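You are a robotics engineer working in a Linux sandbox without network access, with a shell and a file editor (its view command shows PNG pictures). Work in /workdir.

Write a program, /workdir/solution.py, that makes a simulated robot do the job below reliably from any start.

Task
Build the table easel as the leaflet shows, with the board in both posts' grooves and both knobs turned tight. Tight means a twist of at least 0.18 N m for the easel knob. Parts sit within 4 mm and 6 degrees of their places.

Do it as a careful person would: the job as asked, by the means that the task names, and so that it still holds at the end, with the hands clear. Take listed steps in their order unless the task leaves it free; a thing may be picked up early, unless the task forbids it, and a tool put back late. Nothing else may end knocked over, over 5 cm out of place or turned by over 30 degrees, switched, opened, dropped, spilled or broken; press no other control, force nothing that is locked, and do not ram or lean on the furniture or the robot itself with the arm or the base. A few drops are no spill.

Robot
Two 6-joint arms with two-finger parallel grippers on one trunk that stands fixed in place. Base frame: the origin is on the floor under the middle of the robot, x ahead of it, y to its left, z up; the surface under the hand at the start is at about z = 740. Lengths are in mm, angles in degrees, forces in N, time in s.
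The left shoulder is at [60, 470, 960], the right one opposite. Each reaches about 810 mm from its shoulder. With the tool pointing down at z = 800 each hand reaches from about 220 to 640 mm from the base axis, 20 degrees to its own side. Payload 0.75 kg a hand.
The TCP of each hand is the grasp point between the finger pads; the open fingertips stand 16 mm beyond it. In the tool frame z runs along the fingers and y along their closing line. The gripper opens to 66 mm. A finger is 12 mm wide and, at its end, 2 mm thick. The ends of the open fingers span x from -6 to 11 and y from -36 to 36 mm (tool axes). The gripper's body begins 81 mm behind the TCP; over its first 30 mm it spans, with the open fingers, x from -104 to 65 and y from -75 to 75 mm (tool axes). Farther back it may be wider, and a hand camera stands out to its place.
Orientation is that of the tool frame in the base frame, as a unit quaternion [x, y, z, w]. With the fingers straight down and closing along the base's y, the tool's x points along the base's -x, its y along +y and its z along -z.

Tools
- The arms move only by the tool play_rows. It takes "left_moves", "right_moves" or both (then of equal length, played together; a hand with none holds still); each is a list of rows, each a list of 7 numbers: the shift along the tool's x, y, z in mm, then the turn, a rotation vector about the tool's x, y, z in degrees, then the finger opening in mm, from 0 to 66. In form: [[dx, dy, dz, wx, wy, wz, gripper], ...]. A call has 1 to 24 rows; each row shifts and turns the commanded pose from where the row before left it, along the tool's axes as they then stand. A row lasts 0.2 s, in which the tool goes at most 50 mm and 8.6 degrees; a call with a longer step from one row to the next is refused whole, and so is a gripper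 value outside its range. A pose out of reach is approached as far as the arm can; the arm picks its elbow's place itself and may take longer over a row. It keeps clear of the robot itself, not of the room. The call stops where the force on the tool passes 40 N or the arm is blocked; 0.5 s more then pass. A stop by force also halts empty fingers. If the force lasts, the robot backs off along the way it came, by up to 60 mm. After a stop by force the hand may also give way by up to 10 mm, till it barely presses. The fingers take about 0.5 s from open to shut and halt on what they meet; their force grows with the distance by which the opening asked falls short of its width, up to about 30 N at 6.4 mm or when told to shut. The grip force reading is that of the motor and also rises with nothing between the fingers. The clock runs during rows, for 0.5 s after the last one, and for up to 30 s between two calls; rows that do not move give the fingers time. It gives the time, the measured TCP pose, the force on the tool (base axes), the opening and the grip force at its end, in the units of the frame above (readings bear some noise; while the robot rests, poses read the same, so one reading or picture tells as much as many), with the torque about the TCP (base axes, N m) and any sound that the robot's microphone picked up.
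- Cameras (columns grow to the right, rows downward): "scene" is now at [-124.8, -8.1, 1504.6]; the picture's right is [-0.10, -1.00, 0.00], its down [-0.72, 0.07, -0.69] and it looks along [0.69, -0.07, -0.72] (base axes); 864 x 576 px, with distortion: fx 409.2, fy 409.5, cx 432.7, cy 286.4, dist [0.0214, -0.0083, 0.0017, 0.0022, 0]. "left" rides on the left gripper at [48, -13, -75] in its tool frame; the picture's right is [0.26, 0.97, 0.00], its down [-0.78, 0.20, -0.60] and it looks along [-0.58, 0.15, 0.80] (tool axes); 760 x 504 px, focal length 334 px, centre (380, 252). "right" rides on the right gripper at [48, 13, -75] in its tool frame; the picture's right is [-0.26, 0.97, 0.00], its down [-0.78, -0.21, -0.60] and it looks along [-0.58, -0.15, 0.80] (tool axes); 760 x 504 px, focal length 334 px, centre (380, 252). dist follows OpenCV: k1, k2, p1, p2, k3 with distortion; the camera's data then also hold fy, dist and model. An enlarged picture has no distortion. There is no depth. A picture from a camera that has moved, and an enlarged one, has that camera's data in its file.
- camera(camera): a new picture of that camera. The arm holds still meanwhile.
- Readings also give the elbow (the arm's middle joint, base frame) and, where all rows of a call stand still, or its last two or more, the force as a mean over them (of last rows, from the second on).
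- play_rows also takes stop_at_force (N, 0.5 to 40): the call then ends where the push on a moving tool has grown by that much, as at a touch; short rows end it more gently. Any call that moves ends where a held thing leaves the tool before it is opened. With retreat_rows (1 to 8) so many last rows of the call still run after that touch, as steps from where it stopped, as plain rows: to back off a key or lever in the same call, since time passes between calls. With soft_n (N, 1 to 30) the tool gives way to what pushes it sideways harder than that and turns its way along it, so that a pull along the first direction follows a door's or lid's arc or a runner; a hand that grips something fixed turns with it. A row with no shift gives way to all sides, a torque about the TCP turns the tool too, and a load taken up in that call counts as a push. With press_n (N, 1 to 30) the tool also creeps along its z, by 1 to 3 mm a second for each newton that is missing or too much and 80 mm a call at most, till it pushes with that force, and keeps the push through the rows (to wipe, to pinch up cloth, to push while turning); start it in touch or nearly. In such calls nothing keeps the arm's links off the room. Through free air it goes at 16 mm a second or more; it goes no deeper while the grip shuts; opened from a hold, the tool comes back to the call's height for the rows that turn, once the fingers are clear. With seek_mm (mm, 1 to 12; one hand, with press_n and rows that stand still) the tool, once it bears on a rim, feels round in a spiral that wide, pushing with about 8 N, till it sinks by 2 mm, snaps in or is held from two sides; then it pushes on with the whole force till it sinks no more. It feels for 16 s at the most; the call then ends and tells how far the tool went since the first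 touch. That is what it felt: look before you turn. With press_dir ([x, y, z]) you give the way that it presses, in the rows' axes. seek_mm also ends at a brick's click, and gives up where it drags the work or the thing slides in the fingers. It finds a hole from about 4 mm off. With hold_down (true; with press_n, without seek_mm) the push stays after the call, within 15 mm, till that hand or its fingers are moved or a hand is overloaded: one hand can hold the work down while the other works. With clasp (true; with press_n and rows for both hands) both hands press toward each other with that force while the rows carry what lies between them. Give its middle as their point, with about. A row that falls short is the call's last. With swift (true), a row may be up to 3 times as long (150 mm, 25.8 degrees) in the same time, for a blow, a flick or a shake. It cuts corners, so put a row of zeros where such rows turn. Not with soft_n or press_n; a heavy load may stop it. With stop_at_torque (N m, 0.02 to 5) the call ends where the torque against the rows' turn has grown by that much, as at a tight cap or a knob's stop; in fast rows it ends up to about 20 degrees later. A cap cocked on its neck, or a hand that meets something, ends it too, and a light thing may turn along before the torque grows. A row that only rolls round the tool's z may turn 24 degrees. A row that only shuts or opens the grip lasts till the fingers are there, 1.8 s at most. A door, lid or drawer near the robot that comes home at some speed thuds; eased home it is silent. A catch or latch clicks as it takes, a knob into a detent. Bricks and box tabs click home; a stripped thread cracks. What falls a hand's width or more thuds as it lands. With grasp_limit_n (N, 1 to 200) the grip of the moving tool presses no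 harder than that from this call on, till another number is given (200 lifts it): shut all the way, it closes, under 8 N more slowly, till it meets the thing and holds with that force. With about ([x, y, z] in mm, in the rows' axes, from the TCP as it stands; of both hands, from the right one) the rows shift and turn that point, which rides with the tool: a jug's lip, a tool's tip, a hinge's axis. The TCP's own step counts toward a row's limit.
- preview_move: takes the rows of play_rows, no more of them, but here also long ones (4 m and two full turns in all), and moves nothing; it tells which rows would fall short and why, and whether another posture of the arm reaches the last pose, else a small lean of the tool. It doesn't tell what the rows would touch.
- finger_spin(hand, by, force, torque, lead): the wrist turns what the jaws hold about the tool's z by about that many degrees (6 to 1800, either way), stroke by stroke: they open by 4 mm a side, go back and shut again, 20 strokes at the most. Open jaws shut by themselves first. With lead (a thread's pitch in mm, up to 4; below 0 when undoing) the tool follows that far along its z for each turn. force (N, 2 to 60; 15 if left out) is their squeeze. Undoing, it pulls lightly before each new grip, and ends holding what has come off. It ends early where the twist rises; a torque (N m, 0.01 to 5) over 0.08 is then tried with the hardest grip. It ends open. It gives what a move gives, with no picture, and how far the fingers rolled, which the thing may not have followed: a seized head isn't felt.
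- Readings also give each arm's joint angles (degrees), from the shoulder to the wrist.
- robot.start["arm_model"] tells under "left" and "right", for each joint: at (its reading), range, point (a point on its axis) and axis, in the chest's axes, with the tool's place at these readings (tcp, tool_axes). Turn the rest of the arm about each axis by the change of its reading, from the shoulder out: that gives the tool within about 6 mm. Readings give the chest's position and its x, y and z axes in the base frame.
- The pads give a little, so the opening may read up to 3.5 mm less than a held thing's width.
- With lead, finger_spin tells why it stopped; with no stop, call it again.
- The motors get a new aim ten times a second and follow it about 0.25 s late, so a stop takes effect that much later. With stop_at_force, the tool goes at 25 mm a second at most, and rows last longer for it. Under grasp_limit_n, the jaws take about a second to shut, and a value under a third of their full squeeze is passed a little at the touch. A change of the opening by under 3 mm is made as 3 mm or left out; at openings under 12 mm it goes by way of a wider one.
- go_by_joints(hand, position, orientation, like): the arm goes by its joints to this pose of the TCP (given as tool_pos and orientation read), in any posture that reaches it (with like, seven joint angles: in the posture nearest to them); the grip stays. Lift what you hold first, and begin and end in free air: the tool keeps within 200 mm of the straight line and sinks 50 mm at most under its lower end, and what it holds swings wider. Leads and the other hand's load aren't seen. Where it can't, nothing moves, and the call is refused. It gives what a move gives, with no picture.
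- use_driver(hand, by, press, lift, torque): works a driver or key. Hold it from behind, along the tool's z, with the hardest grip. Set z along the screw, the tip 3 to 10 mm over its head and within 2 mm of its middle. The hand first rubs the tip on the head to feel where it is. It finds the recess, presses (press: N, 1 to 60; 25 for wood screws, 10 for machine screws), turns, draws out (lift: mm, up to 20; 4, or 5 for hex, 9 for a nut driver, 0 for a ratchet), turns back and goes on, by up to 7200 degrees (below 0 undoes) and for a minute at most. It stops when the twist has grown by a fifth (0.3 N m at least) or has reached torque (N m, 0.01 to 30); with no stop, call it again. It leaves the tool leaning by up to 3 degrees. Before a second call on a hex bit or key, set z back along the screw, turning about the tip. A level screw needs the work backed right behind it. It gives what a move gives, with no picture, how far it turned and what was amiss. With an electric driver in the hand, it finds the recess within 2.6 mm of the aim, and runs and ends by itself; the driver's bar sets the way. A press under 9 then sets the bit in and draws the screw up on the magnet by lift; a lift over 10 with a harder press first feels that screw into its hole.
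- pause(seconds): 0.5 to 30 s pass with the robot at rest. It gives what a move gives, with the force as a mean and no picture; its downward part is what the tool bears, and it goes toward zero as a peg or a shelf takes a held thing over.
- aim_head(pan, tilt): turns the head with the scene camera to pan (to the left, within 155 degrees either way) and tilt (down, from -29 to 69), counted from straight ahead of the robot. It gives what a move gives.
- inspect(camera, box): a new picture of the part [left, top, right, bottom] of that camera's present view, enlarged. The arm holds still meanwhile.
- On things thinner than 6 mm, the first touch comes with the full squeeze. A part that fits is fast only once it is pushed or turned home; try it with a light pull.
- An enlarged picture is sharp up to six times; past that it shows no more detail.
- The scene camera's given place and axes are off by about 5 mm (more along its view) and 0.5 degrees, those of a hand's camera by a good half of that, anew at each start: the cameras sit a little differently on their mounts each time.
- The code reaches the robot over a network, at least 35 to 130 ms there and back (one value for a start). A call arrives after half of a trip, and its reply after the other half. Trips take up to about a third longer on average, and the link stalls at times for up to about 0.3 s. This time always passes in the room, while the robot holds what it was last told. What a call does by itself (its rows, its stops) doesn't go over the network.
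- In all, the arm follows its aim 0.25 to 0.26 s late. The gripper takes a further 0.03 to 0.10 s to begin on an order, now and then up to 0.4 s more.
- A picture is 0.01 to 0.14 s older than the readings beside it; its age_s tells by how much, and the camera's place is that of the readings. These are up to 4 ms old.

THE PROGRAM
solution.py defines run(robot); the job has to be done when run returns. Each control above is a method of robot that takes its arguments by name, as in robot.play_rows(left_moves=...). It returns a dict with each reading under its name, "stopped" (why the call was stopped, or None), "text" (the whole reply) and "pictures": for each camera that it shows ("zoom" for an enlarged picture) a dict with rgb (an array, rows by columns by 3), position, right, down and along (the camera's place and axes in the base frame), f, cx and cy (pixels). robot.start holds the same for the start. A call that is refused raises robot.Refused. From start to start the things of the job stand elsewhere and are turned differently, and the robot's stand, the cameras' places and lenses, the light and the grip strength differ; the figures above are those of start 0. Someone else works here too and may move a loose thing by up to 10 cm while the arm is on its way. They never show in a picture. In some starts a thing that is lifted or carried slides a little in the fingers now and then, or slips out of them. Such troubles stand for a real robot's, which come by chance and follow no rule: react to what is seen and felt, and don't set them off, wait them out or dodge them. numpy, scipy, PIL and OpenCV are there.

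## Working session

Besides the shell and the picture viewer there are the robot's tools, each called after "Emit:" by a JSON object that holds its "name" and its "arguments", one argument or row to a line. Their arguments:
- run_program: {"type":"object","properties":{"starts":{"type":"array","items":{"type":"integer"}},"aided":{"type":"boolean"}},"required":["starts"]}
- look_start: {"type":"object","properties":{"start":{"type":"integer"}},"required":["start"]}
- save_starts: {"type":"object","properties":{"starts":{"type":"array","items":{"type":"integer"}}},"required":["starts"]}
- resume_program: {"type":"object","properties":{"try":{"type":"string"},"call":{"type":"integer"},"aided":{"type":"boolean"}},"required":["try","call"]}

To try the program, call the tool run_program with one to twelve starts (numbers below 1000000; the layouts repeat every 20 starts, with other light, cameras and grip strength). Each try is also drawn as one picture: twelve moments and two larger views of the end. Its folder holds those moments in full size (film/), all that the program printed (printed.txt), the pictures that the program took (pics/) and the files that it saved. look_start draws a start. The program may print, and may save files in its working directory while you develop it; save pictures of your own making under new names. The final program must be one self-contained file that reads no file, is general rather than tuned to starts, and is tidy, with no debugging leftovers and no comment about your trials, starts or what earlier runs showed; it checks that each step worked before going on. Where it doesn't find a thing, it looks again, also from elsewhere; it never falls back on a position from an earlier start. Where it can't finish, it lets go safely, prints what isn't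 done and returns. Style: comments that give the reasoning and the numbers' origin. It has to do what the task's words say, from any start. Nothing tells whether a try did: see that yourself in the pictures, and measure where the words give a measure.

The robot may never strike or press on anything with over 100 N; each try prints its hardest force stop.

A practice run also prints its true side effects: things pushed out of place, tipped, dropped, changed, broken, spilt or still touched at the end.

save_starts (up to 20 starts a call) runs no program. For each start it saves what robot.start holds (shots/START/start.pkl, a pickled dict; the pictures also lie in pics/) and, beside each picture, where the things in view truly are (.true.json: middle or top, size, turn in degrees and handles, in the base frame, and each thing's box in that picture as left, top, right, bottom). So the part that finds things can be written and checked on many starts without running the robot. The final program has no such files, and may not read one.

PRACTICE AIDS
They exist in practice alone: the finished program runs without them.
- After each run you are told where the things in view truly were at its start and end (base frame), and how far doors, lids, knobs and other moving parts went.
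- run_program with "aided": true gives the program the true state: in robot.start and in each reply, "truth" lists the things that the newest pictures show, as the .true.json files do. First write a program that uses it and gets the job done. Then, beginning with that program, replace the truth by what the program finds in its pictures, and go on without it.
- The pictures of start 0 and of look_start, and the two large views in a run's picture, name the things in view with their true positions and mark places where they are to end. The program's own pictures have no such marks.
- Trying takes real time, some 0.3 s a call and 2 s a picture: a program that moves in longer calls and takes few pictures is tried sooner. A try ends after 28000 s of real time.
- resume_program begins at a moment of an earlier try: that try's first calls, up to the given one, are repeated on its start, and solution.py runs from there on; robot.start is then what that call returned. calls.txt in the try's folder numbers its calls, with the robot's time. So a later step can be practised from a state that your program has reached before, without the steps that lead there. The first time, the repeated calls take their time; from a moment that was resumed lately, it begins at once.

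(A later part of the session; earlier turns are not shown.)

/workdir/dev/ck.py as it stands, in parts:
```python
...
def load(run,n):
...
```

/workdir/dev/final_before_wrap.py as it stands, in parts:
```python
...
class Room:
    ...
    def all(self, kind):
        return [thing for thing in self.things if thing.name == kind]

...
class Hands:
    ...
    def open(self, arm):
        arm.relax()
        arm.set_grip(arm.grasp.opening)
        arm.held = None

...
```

View /workdir/runs/032_start418/film.png

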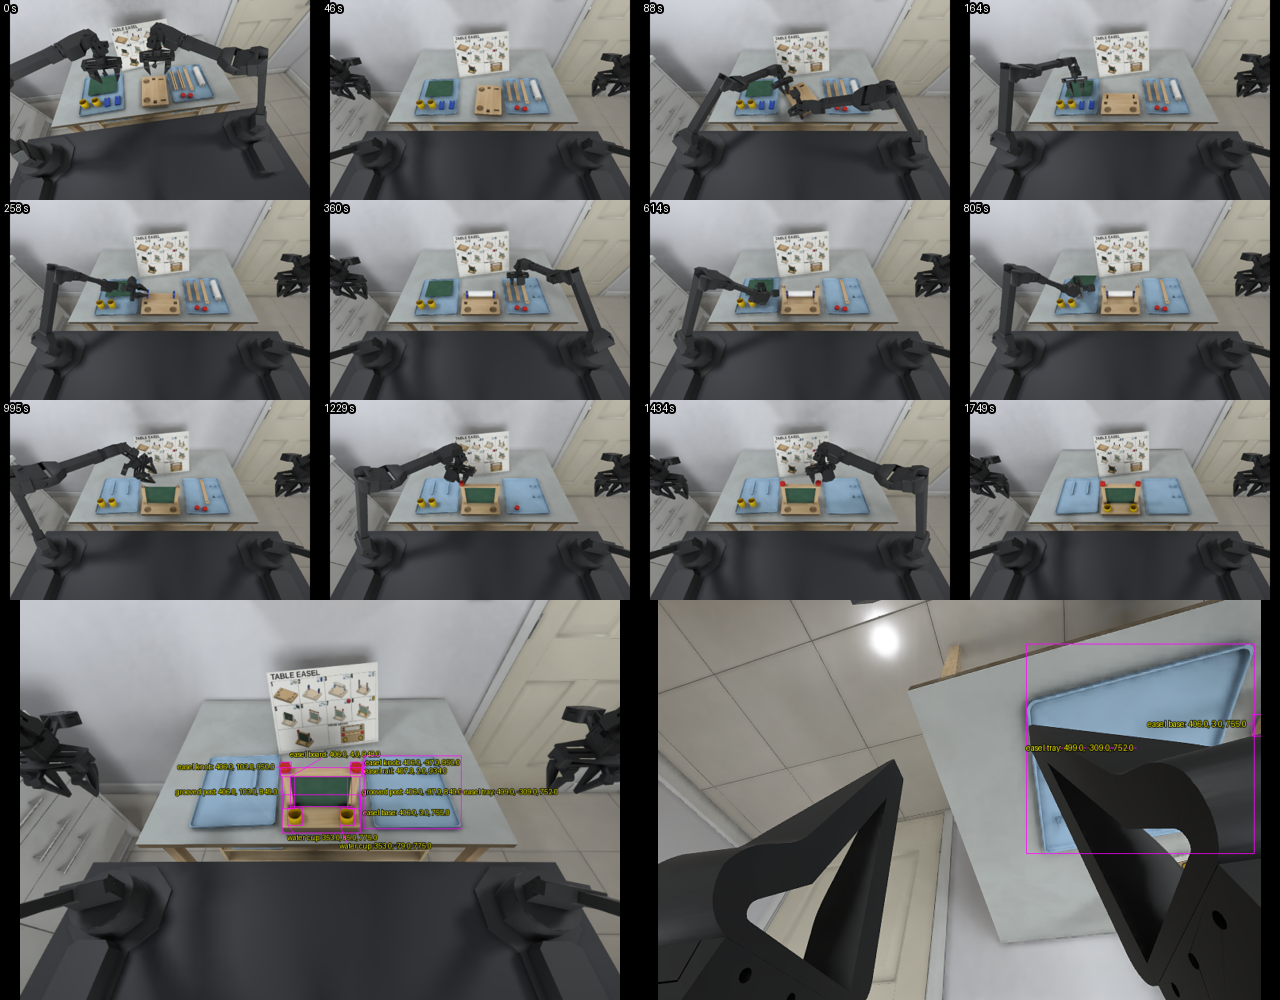

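```bash
cd /workdir && cut -d' ' -f4- runs/032_start*/calls.txt | cut -c1-100 | sort | uniq -c | sort -rn | head -20; cat runs/032_start400/pics/845_zoom.json | head -c 600; echo; ls runs/032_start400/pics | sed 's/^[0-9]*_//' | sort | uniq -c
cat > dev/endcheck.py <<'E'
import glob,json,runpy,os
import numpy as np
from PIL import Image,ImageDraw
ends={400:(342,-48),401:(347,0),403:(343,-5),406:(346,31),408:(340,23),409:(385,-3),410:(405,1),412:(402,18),414:(345,-2),415:(339,5),416:(405,1),418:(406,3)}
def proj(j,p):
    R=np.array([j['right'],j['down'],j['along']]);q=(np.array(p,float)-j['position'])@R.T
    return q[...,:2]/q[...,2:]*j['f']+(j['cx'],j['cy']),q[...,2]
A=Image.new('RGB',(4*420,3*280));B=Image.new('RGB',(4*420,3*280))
for k,(s,(x,y)) in enumerate(ends.items()):
    d=f'runs/032_start{s}/pics'
    js=sorted(glob.glob(d+'/*.json'),key=lambda f:int(os.path.basename(f).split('_')[0]))
    pts=[(x+a,y+b,z) for a in(-90,90) for b in(-130,130) for z in(740,965)]
    for f in js[::-1]:
        if 'zoom' in f:
            j=json.load(open(f));im=Image.open(f[:-4]+'png');p,_=proj(j,pts)
            if (p>-25).all() and (p<np.array(im.size)+25).all() and np.ptp(p[:,1])>0.6*im.size[1]: break
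    t=im.resize((420,280),Image.LANCZOS);ImageDraw.Draw(t).text((4,4),f'{s} {os.path.basename(f)} of {os.path.basename(js[-1])}',fill='red');A.paste(t,(k%4*420,k//4*280))
    roll=[(x+54,y+b,803) for b in(-100,0,100)]
    for f in js[::-1]:
        if 'zoom' in f or 'scene' in f: continue
        j=json.load(open(f));p,dep=proj(j,roll)
        if (dep>50).all() and (p>10).all() and (p<(750,494)).all() and j['position'][0]>x+5 and j['position'][2]>950 and dep.max()<400: break
    t=Image.open(f[:-4]+'png').resize((420,280),Image.LANCZOS);ImageDraw.Draw(t).text((4,4),f'{s} {os.path.basename(f)} of {os.path.basename(js[-1])}',fill='red');B.paste(t,(k%4*420,k//4*280))
A.save('dev/end_front.png');B.save('dev/end_roll.png')
E
python3 dev/endcheck.py
```

```text
   4987 play_rows
   2433 inspect
   1686 camera
   1338 go_by_joints
     12 aim_head
{"position": [-129.7, 0.1, 1496.7], "right": [0.0005, -1.0, 0.0], "down": [-0.788, -0.0004, -0.6157], "along": [0.6157, 0.0003, -0.788], "f": 483.2, "cx": 433.5, "cy": 265.9, "age_s": 0.021}
     62 left.json
     62 left.png
     69 right.json
     69 right.png
      2 scene.json
      2 scene.png
    185 zoom.json
    185 zoom.png
```

View /workdir/dev/end_front.png

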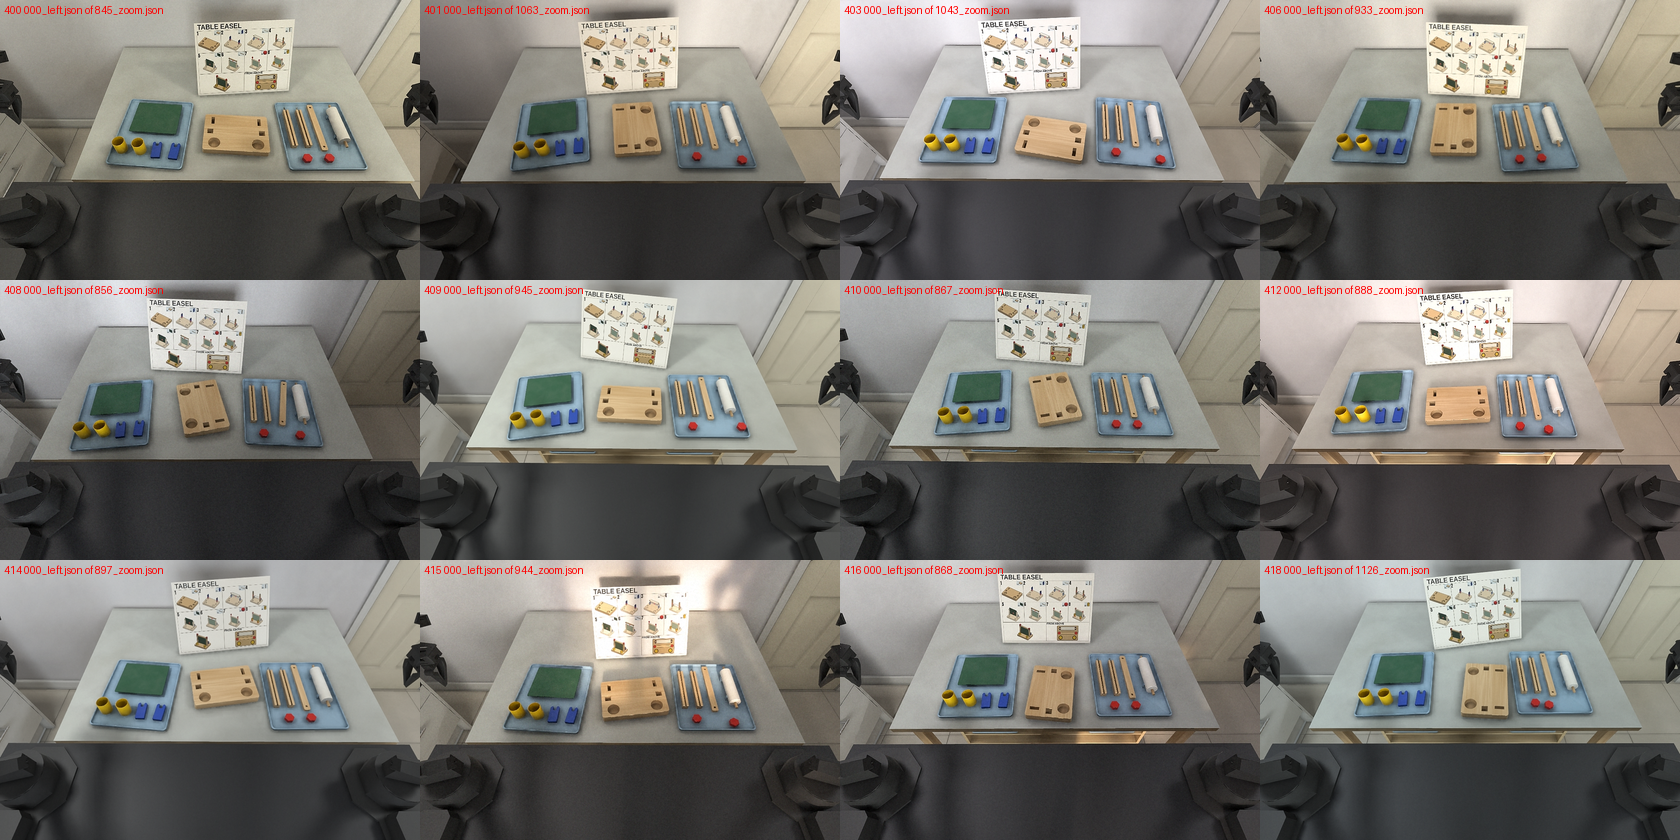

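View /workdir/dev/end_roll.png

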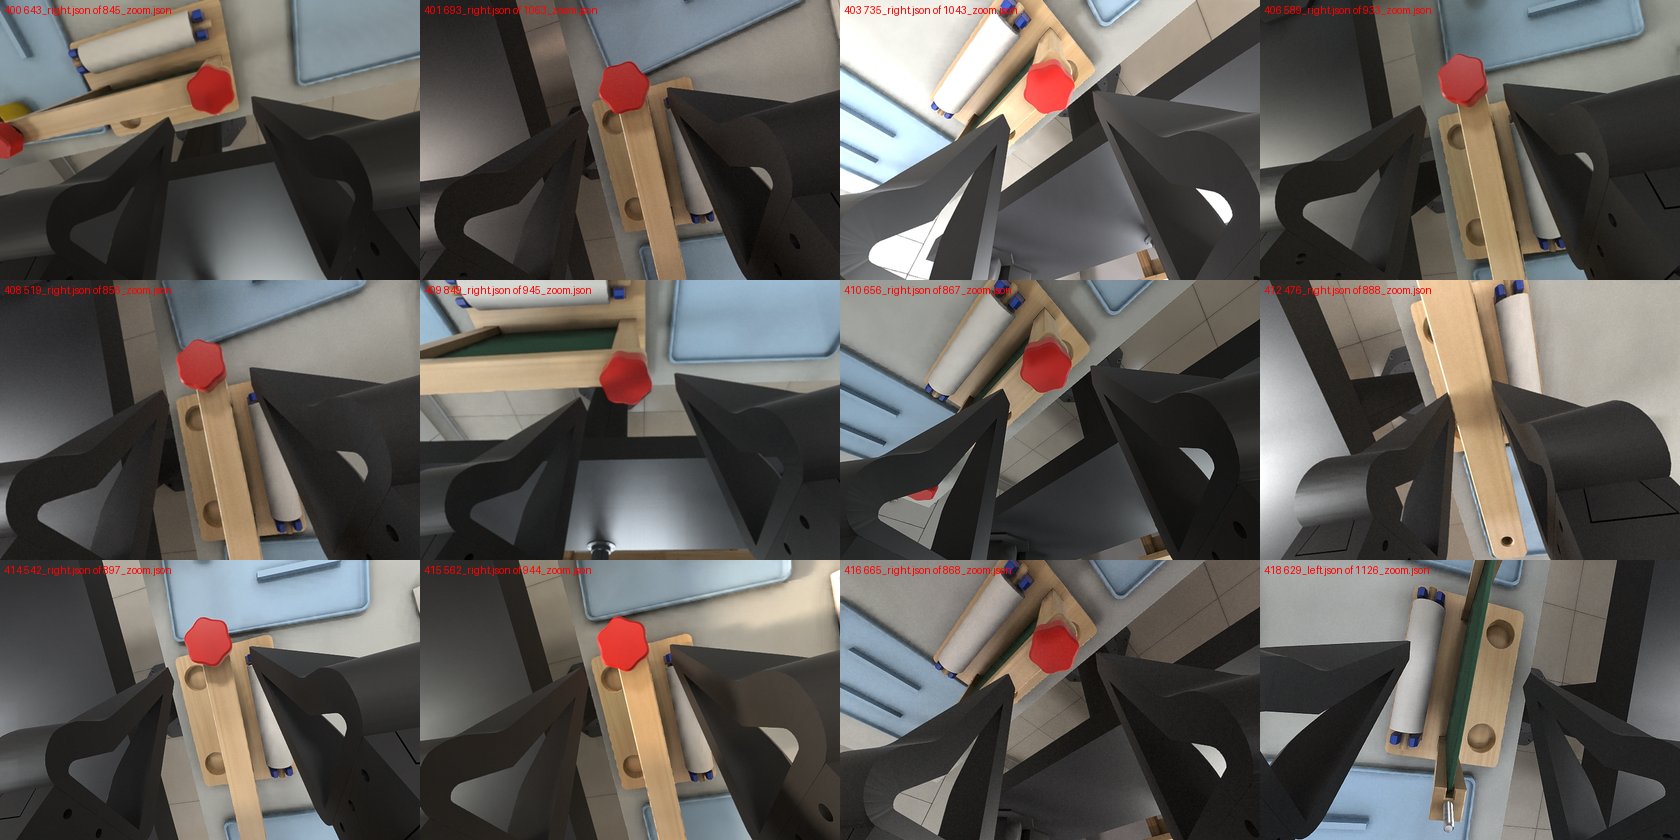

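```bash
cd /workdir && cat > dev/endcheck2.py <<'E'
import glob,json,os
import numpy as np
from PIL import Image,ImageDraw
ends={400:(342,-48),401:(347,0),403:(343,-5),406:(346,31),408:(340,23),409:(385,-3),410:(405,1),412:(402,18),414:(345,-2),415:(339,5),416:(405,1),418:(406,3)}
def proj(j,p):
    R=np.array([j['right'],j['down'],j['along']]);q=(np.array(p,float)-j['position'])@R.T
    return q[...,:2]/q[...,2:]*j['f']+(j['cx'],j['cy'])
num=lambda f:int(os.path.basename(f).split('_')[0])
A=Image.new('RGB',(4*420,3*300));wides={}
for k,(s,(x,y)) in enumerate(ends.items()):
    js=sorted(glob.glob(f'runs/032_start{s}/pics/*zoom.json'),key=num)
    J={f:json.load(open(f)) for f in js}
    w=[f for f in js if J[f]['f']<520];wides[s]=w
    f=[f for f in js if 1200<J[f]['f']<1900 and abs(proj(J[f],(x,y,850))[0]-432)<60][-1]
    t=Image.open(f[:-4]+'png').resize((420,280),Image.LANCZOS);A.paste(t,(k%4*420,k//4*300+20))
    ImageDraw.Draw(A).text((k%4*420+4,k//4*300+4),f'{s}: picture {num(f)} of {num(js[-1])}',fill='white')
    print(s,len(w),[num(f) for f in w])
A.save('dev/end_front.png')
for name,group in(('dev/a.png',(401,403)),('dev/b.png',(406,418))):
    tiles=[]
    for s in group:
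        for f in wides[s][1:]:
            j=json.load(open(f));x,y=ends[s]
            p=proj(j,[(x-110,y+500,740),(x-110,y-500,740),(x+260,y,740),(x,y,980)])
            t=Image.open(f[:-4]+'png').crop((*p.min(0),*p.max(0))).resize((400,150),Image.LANCZOS)
            ImageDraw.Draw(t).text((3,3),f'{s} {num(f)}',fill='red');tiles.append(t)
    B=Image.new('RGB',(2000,150*((len(tiles)+4)//5)))
    for k,t in enumerate(tiles):B.paste(t,(k%5*400,k//5*150))
    B.save(name)
E
python3 dev/endcheck2.py
```

```text
400 19 [8, 82, 130, 174, 215, 257, 263, 268, 312, 354, 432, 474, 512, 612, 646, 754, 798, 842, 845]
401 28 [8, 101, 109, 115, 132, 139, 183, 222, 265, 293, 298, 313, 314, 315, 346, 389, 435, 481, 523, 596, 642, 698, 799, 835, 938, 1014, 1061, 1063]
403 25 [8, 91, 138, 178, 222, 268, 312, 351, 394, 438, 506, 554, 595, 697, 738, 844, 866, 873, 880, 882, 884, 908, 991, 1037, 1041]
406 22 [8, 58, 59, 67, 92, 129, 170, 211, 255, 297, 346, 390, 433, 510, 552, 592, 698, 734, 837, 889, 931, 933]
408 17 [8, 102, 148, 191, 236, 284, 328, 371, 445, 486, 522, 633, 673, 770, 809, 852, 855]
409 20 [8, 84, 129, 173, 193, 218, 228, 276, 302, 321, 362, 455, 496, 536, 646, 733, 853, 897, 942, 944]
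410 17 [8, 100, 145, 191, 235, 281, 323, 363, 438, 479, 514, 620, 659, 777, 825, 864, 866]
412 17 [8, 84, 130, 178, 221, 268, 310, 350, 453, 501, 544, 665, 701, 806, 843, 884, 887]
414 18 [8, 88, 132, 179, 222, 268, 293, 342, 386, 465, 505, 545, 646, 685, 805, 850, 895, 897]
415 24 [8, 112, 131, 159, 169, 177, 181, 191, 193, 196, 250, 296, 341, 381, 421, 485, 528, 565, 674, 710, 814, 896, 940, 943]
416 17 [8, 98, 142, 188, 231, 274, 318, 361, 434, 479, 533, 632, 668, 768, 823, 864, 867]
418 28 [8, 99, 142, 194, 241, 285, 329, 367, 387, 401, 416, 458, 474, 475, 476, 513, 517, 543, 551, 634, 681, 745, 851, 920, 1040, 1085, 1124, 1126]
```

View /workdir/dev/end_front.png

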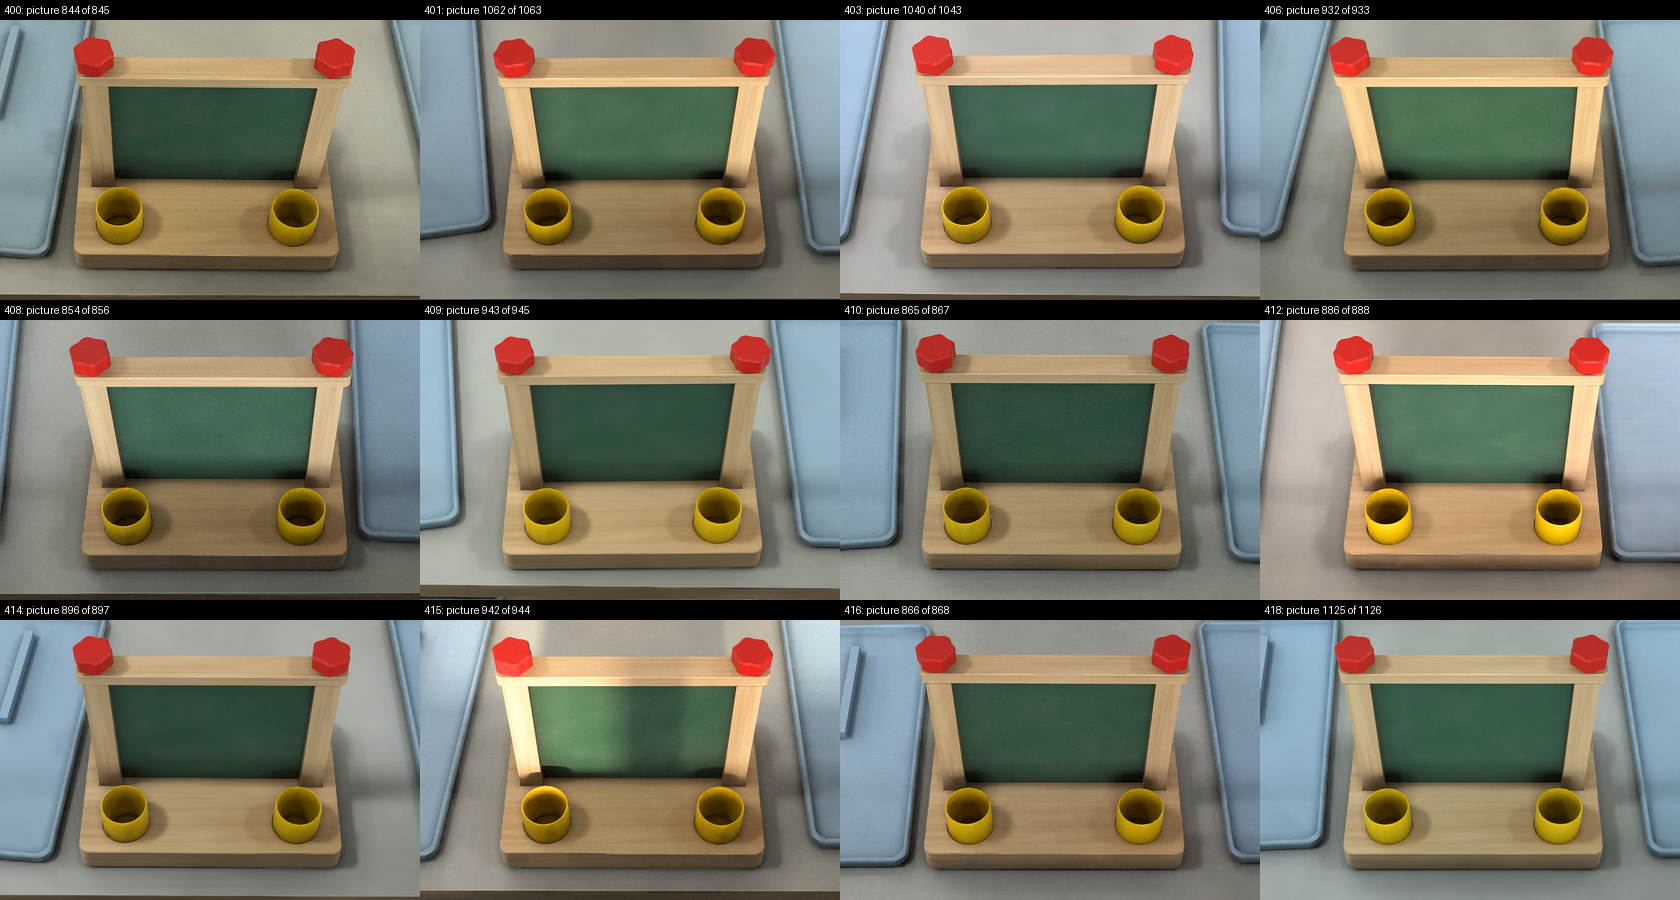

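View /workdir/dev/a.png

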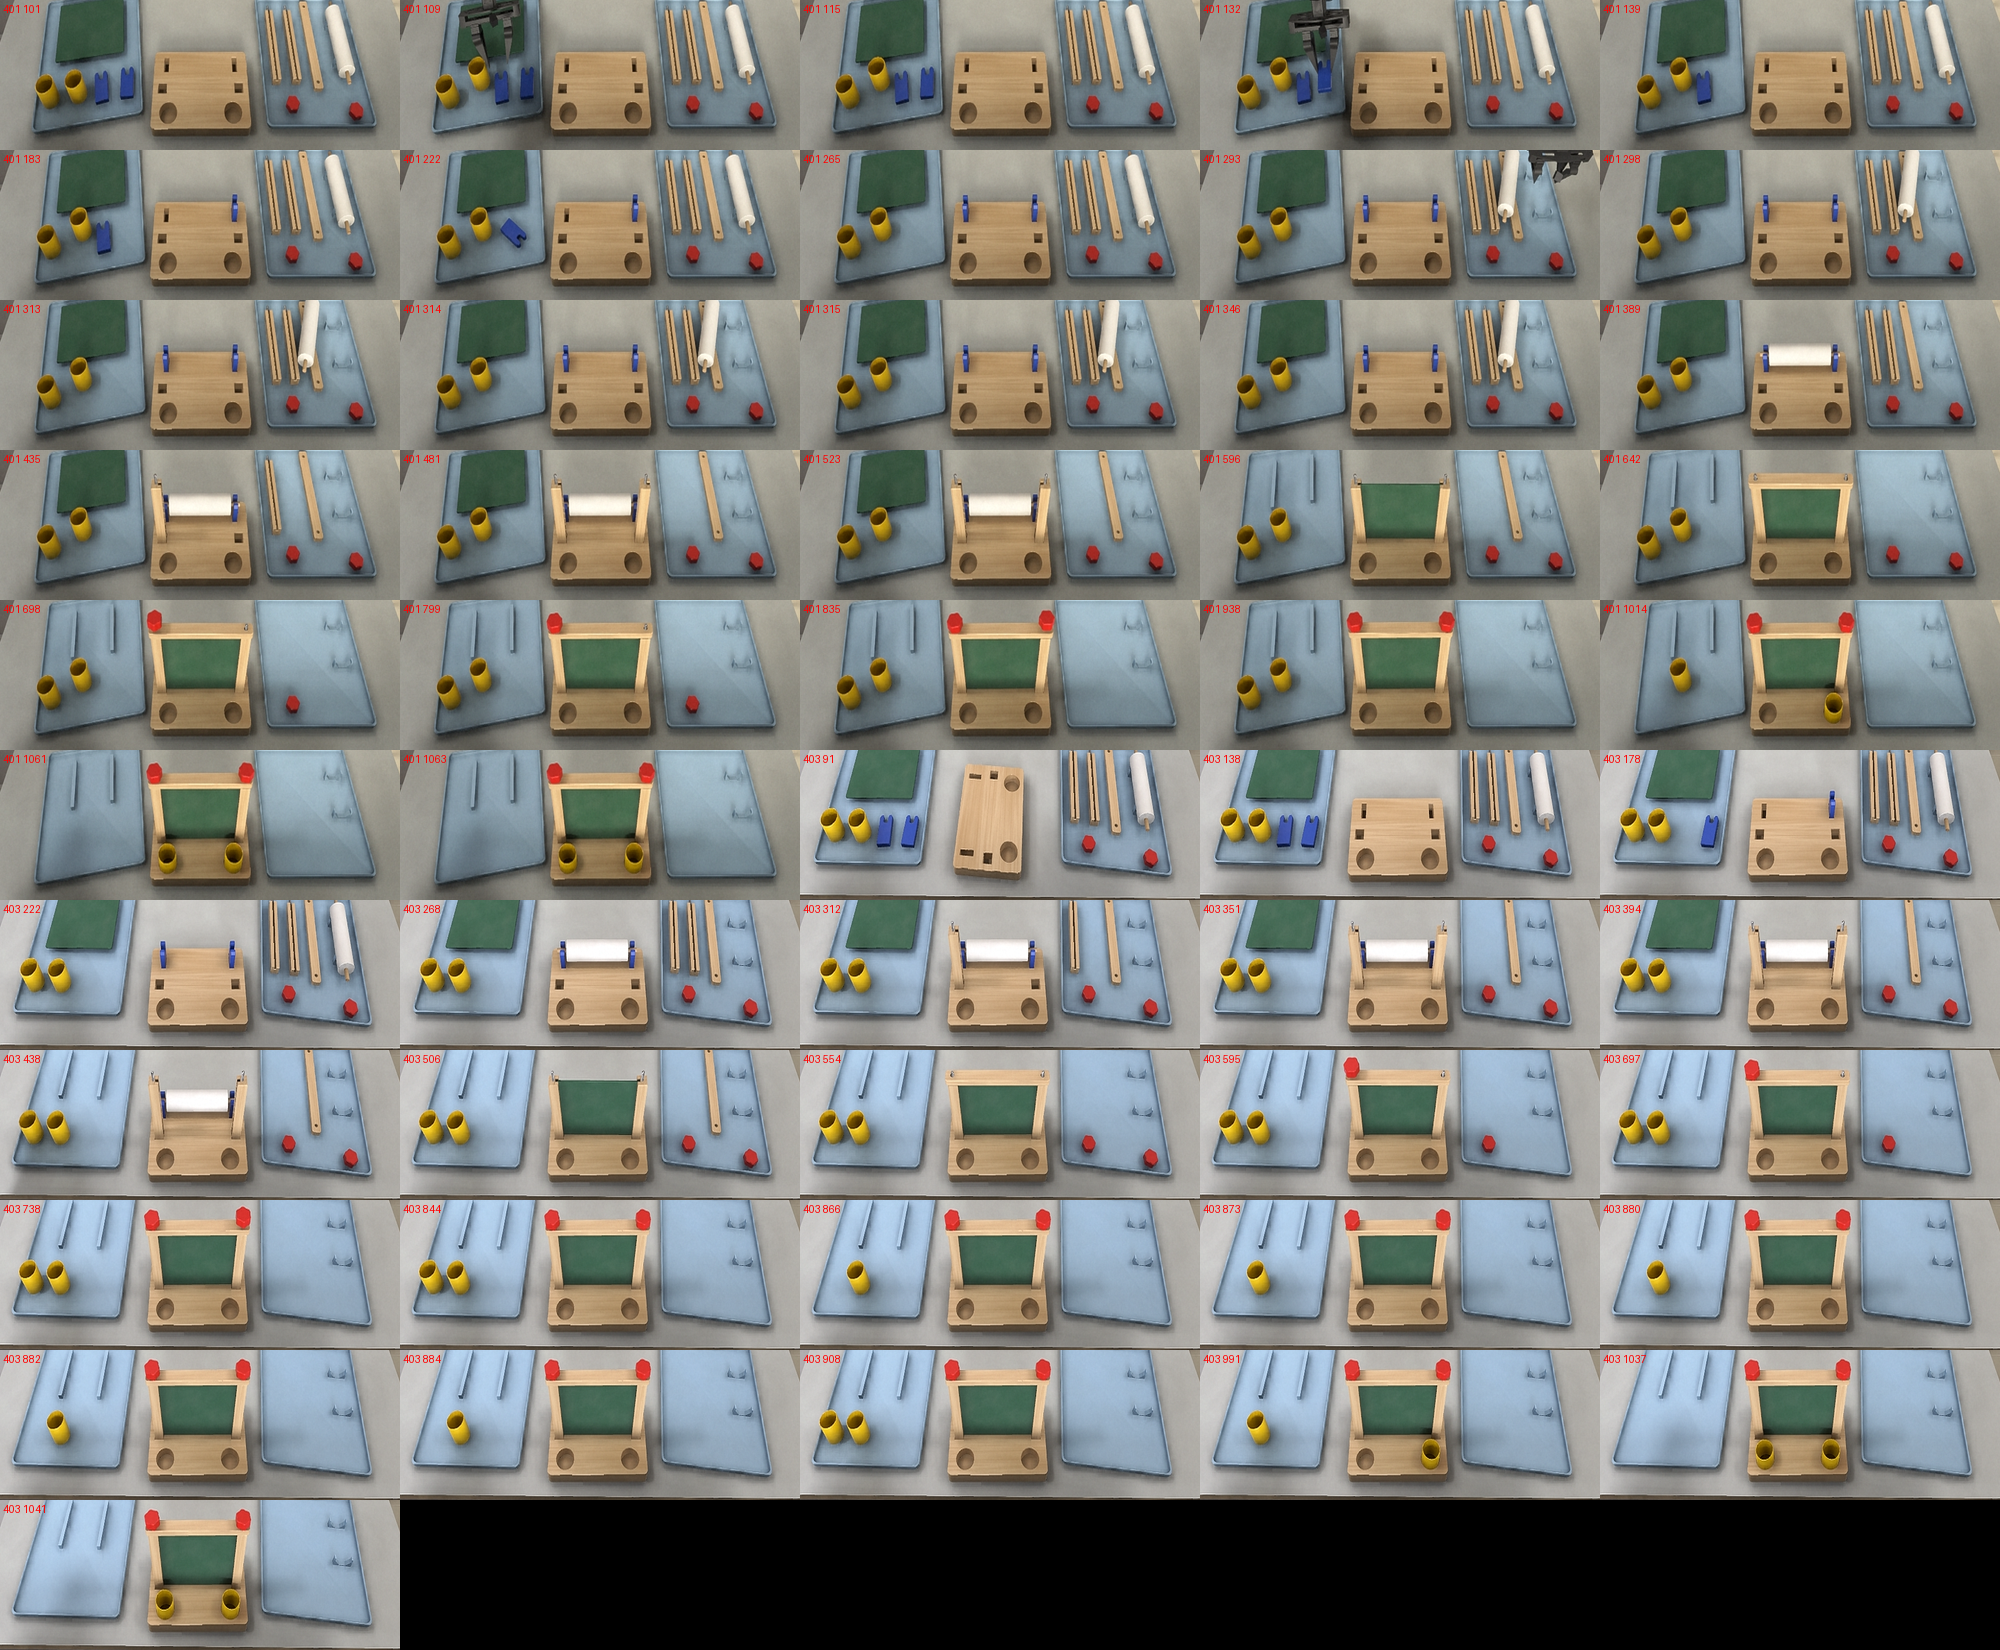

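View /workdir/dev/b.png

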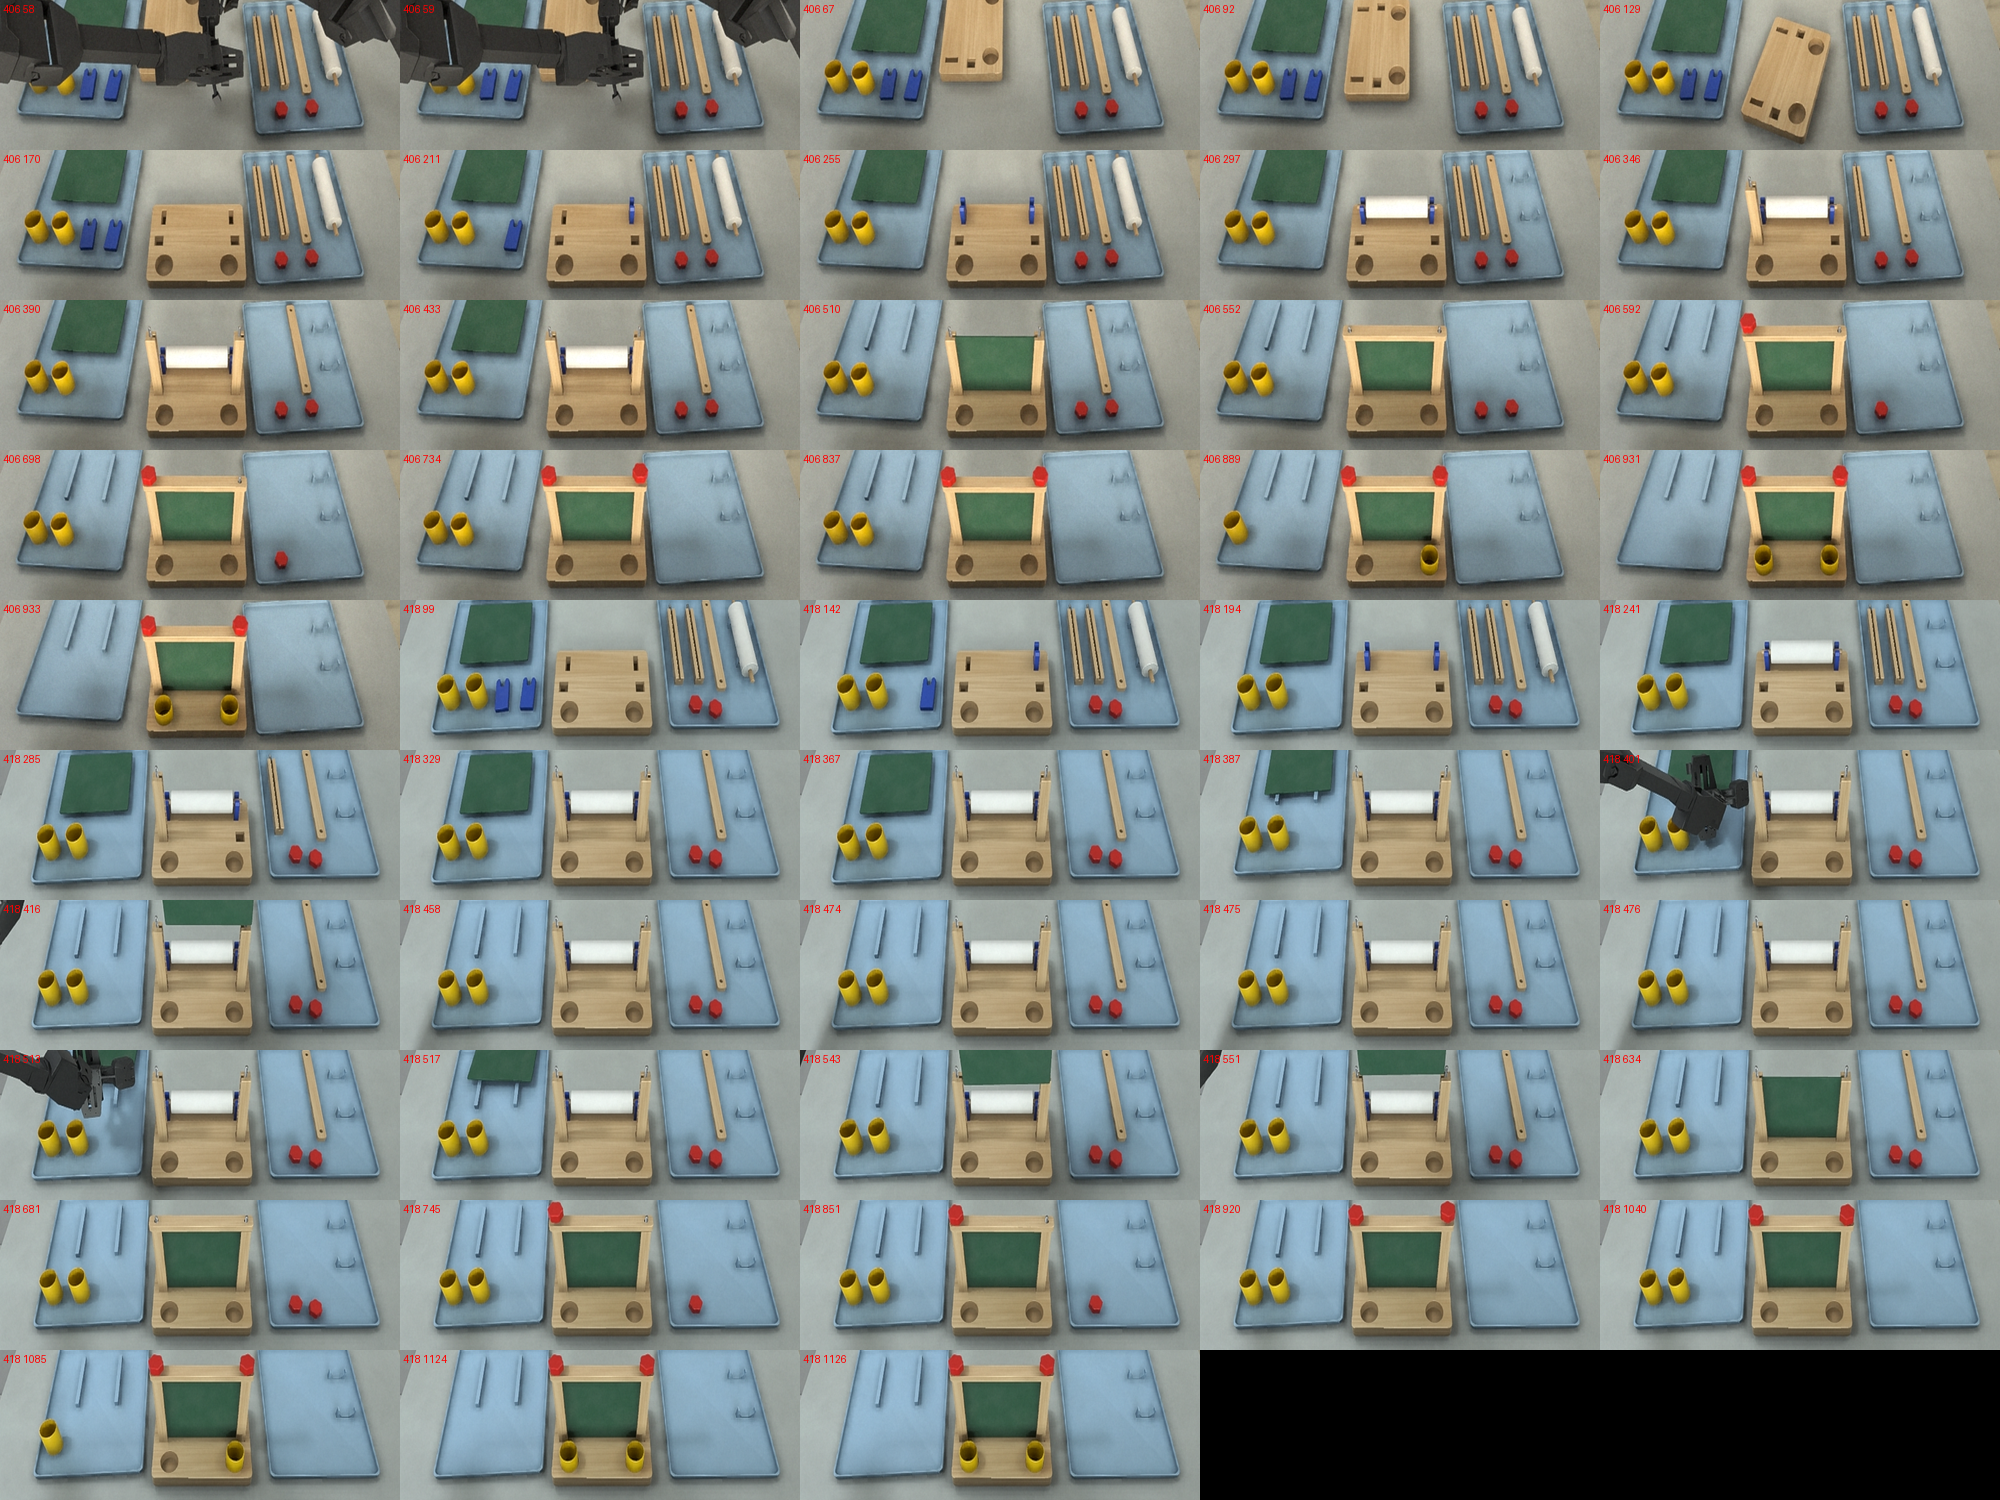

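```bash
cd /workdir && cat > dev/endcheck3.py <<'E'
import glob,json,os
from PIL import Image,ImageDraw
num=lambda f:int(os.path.basename(f).split('_')[0])
def sheet(spec,name,size=(330,220),cols=6):
    tiles=[]
    for s,lo,hi,kind in spec:
        for f in sorted(glob.glob(f'runs/032_start{s}/pics/*.png'),key=num):
            if not lo<=num(f)<=hi or 'scene' in f: continue
            wide='zoom' in f and json.load(open(f[:-3]+'json'))['f']<520
            if kind=='hand' and 'zoom' in f and not wide or kind=='wide' and not wide: continue
            im=Image.open(f)
            if wide: im=im.crop((180,110,690,400))
            t=im.resize(size,Image.LANCZOS);ImageDraw.Draw(t).text((3,3),f'{s} {os.path.basename(f)}',fill='red');tiles.append(t)
    B=Image.new('RGB',(size[0]*cols,size[1]*((len(tiles)+cols-1)//cols)))
    for k,t in enumerate(tiles):B.paste(t,(k%cols*size[0],k//cols*size[1]))
    B.save(name);print(name,len(tiles))
sheet([(401,266,298,'hand'),(400,215,268,'hand'),(414,268,293,'hand')],'dev/a.png')
sheet([(409,173,321,'hand'),(415,112,250,'wide')],'dev/b.png')
E
python3 dev/endcheck3.py
```

```text
dev/a.png 23
dev/b.png 40
```

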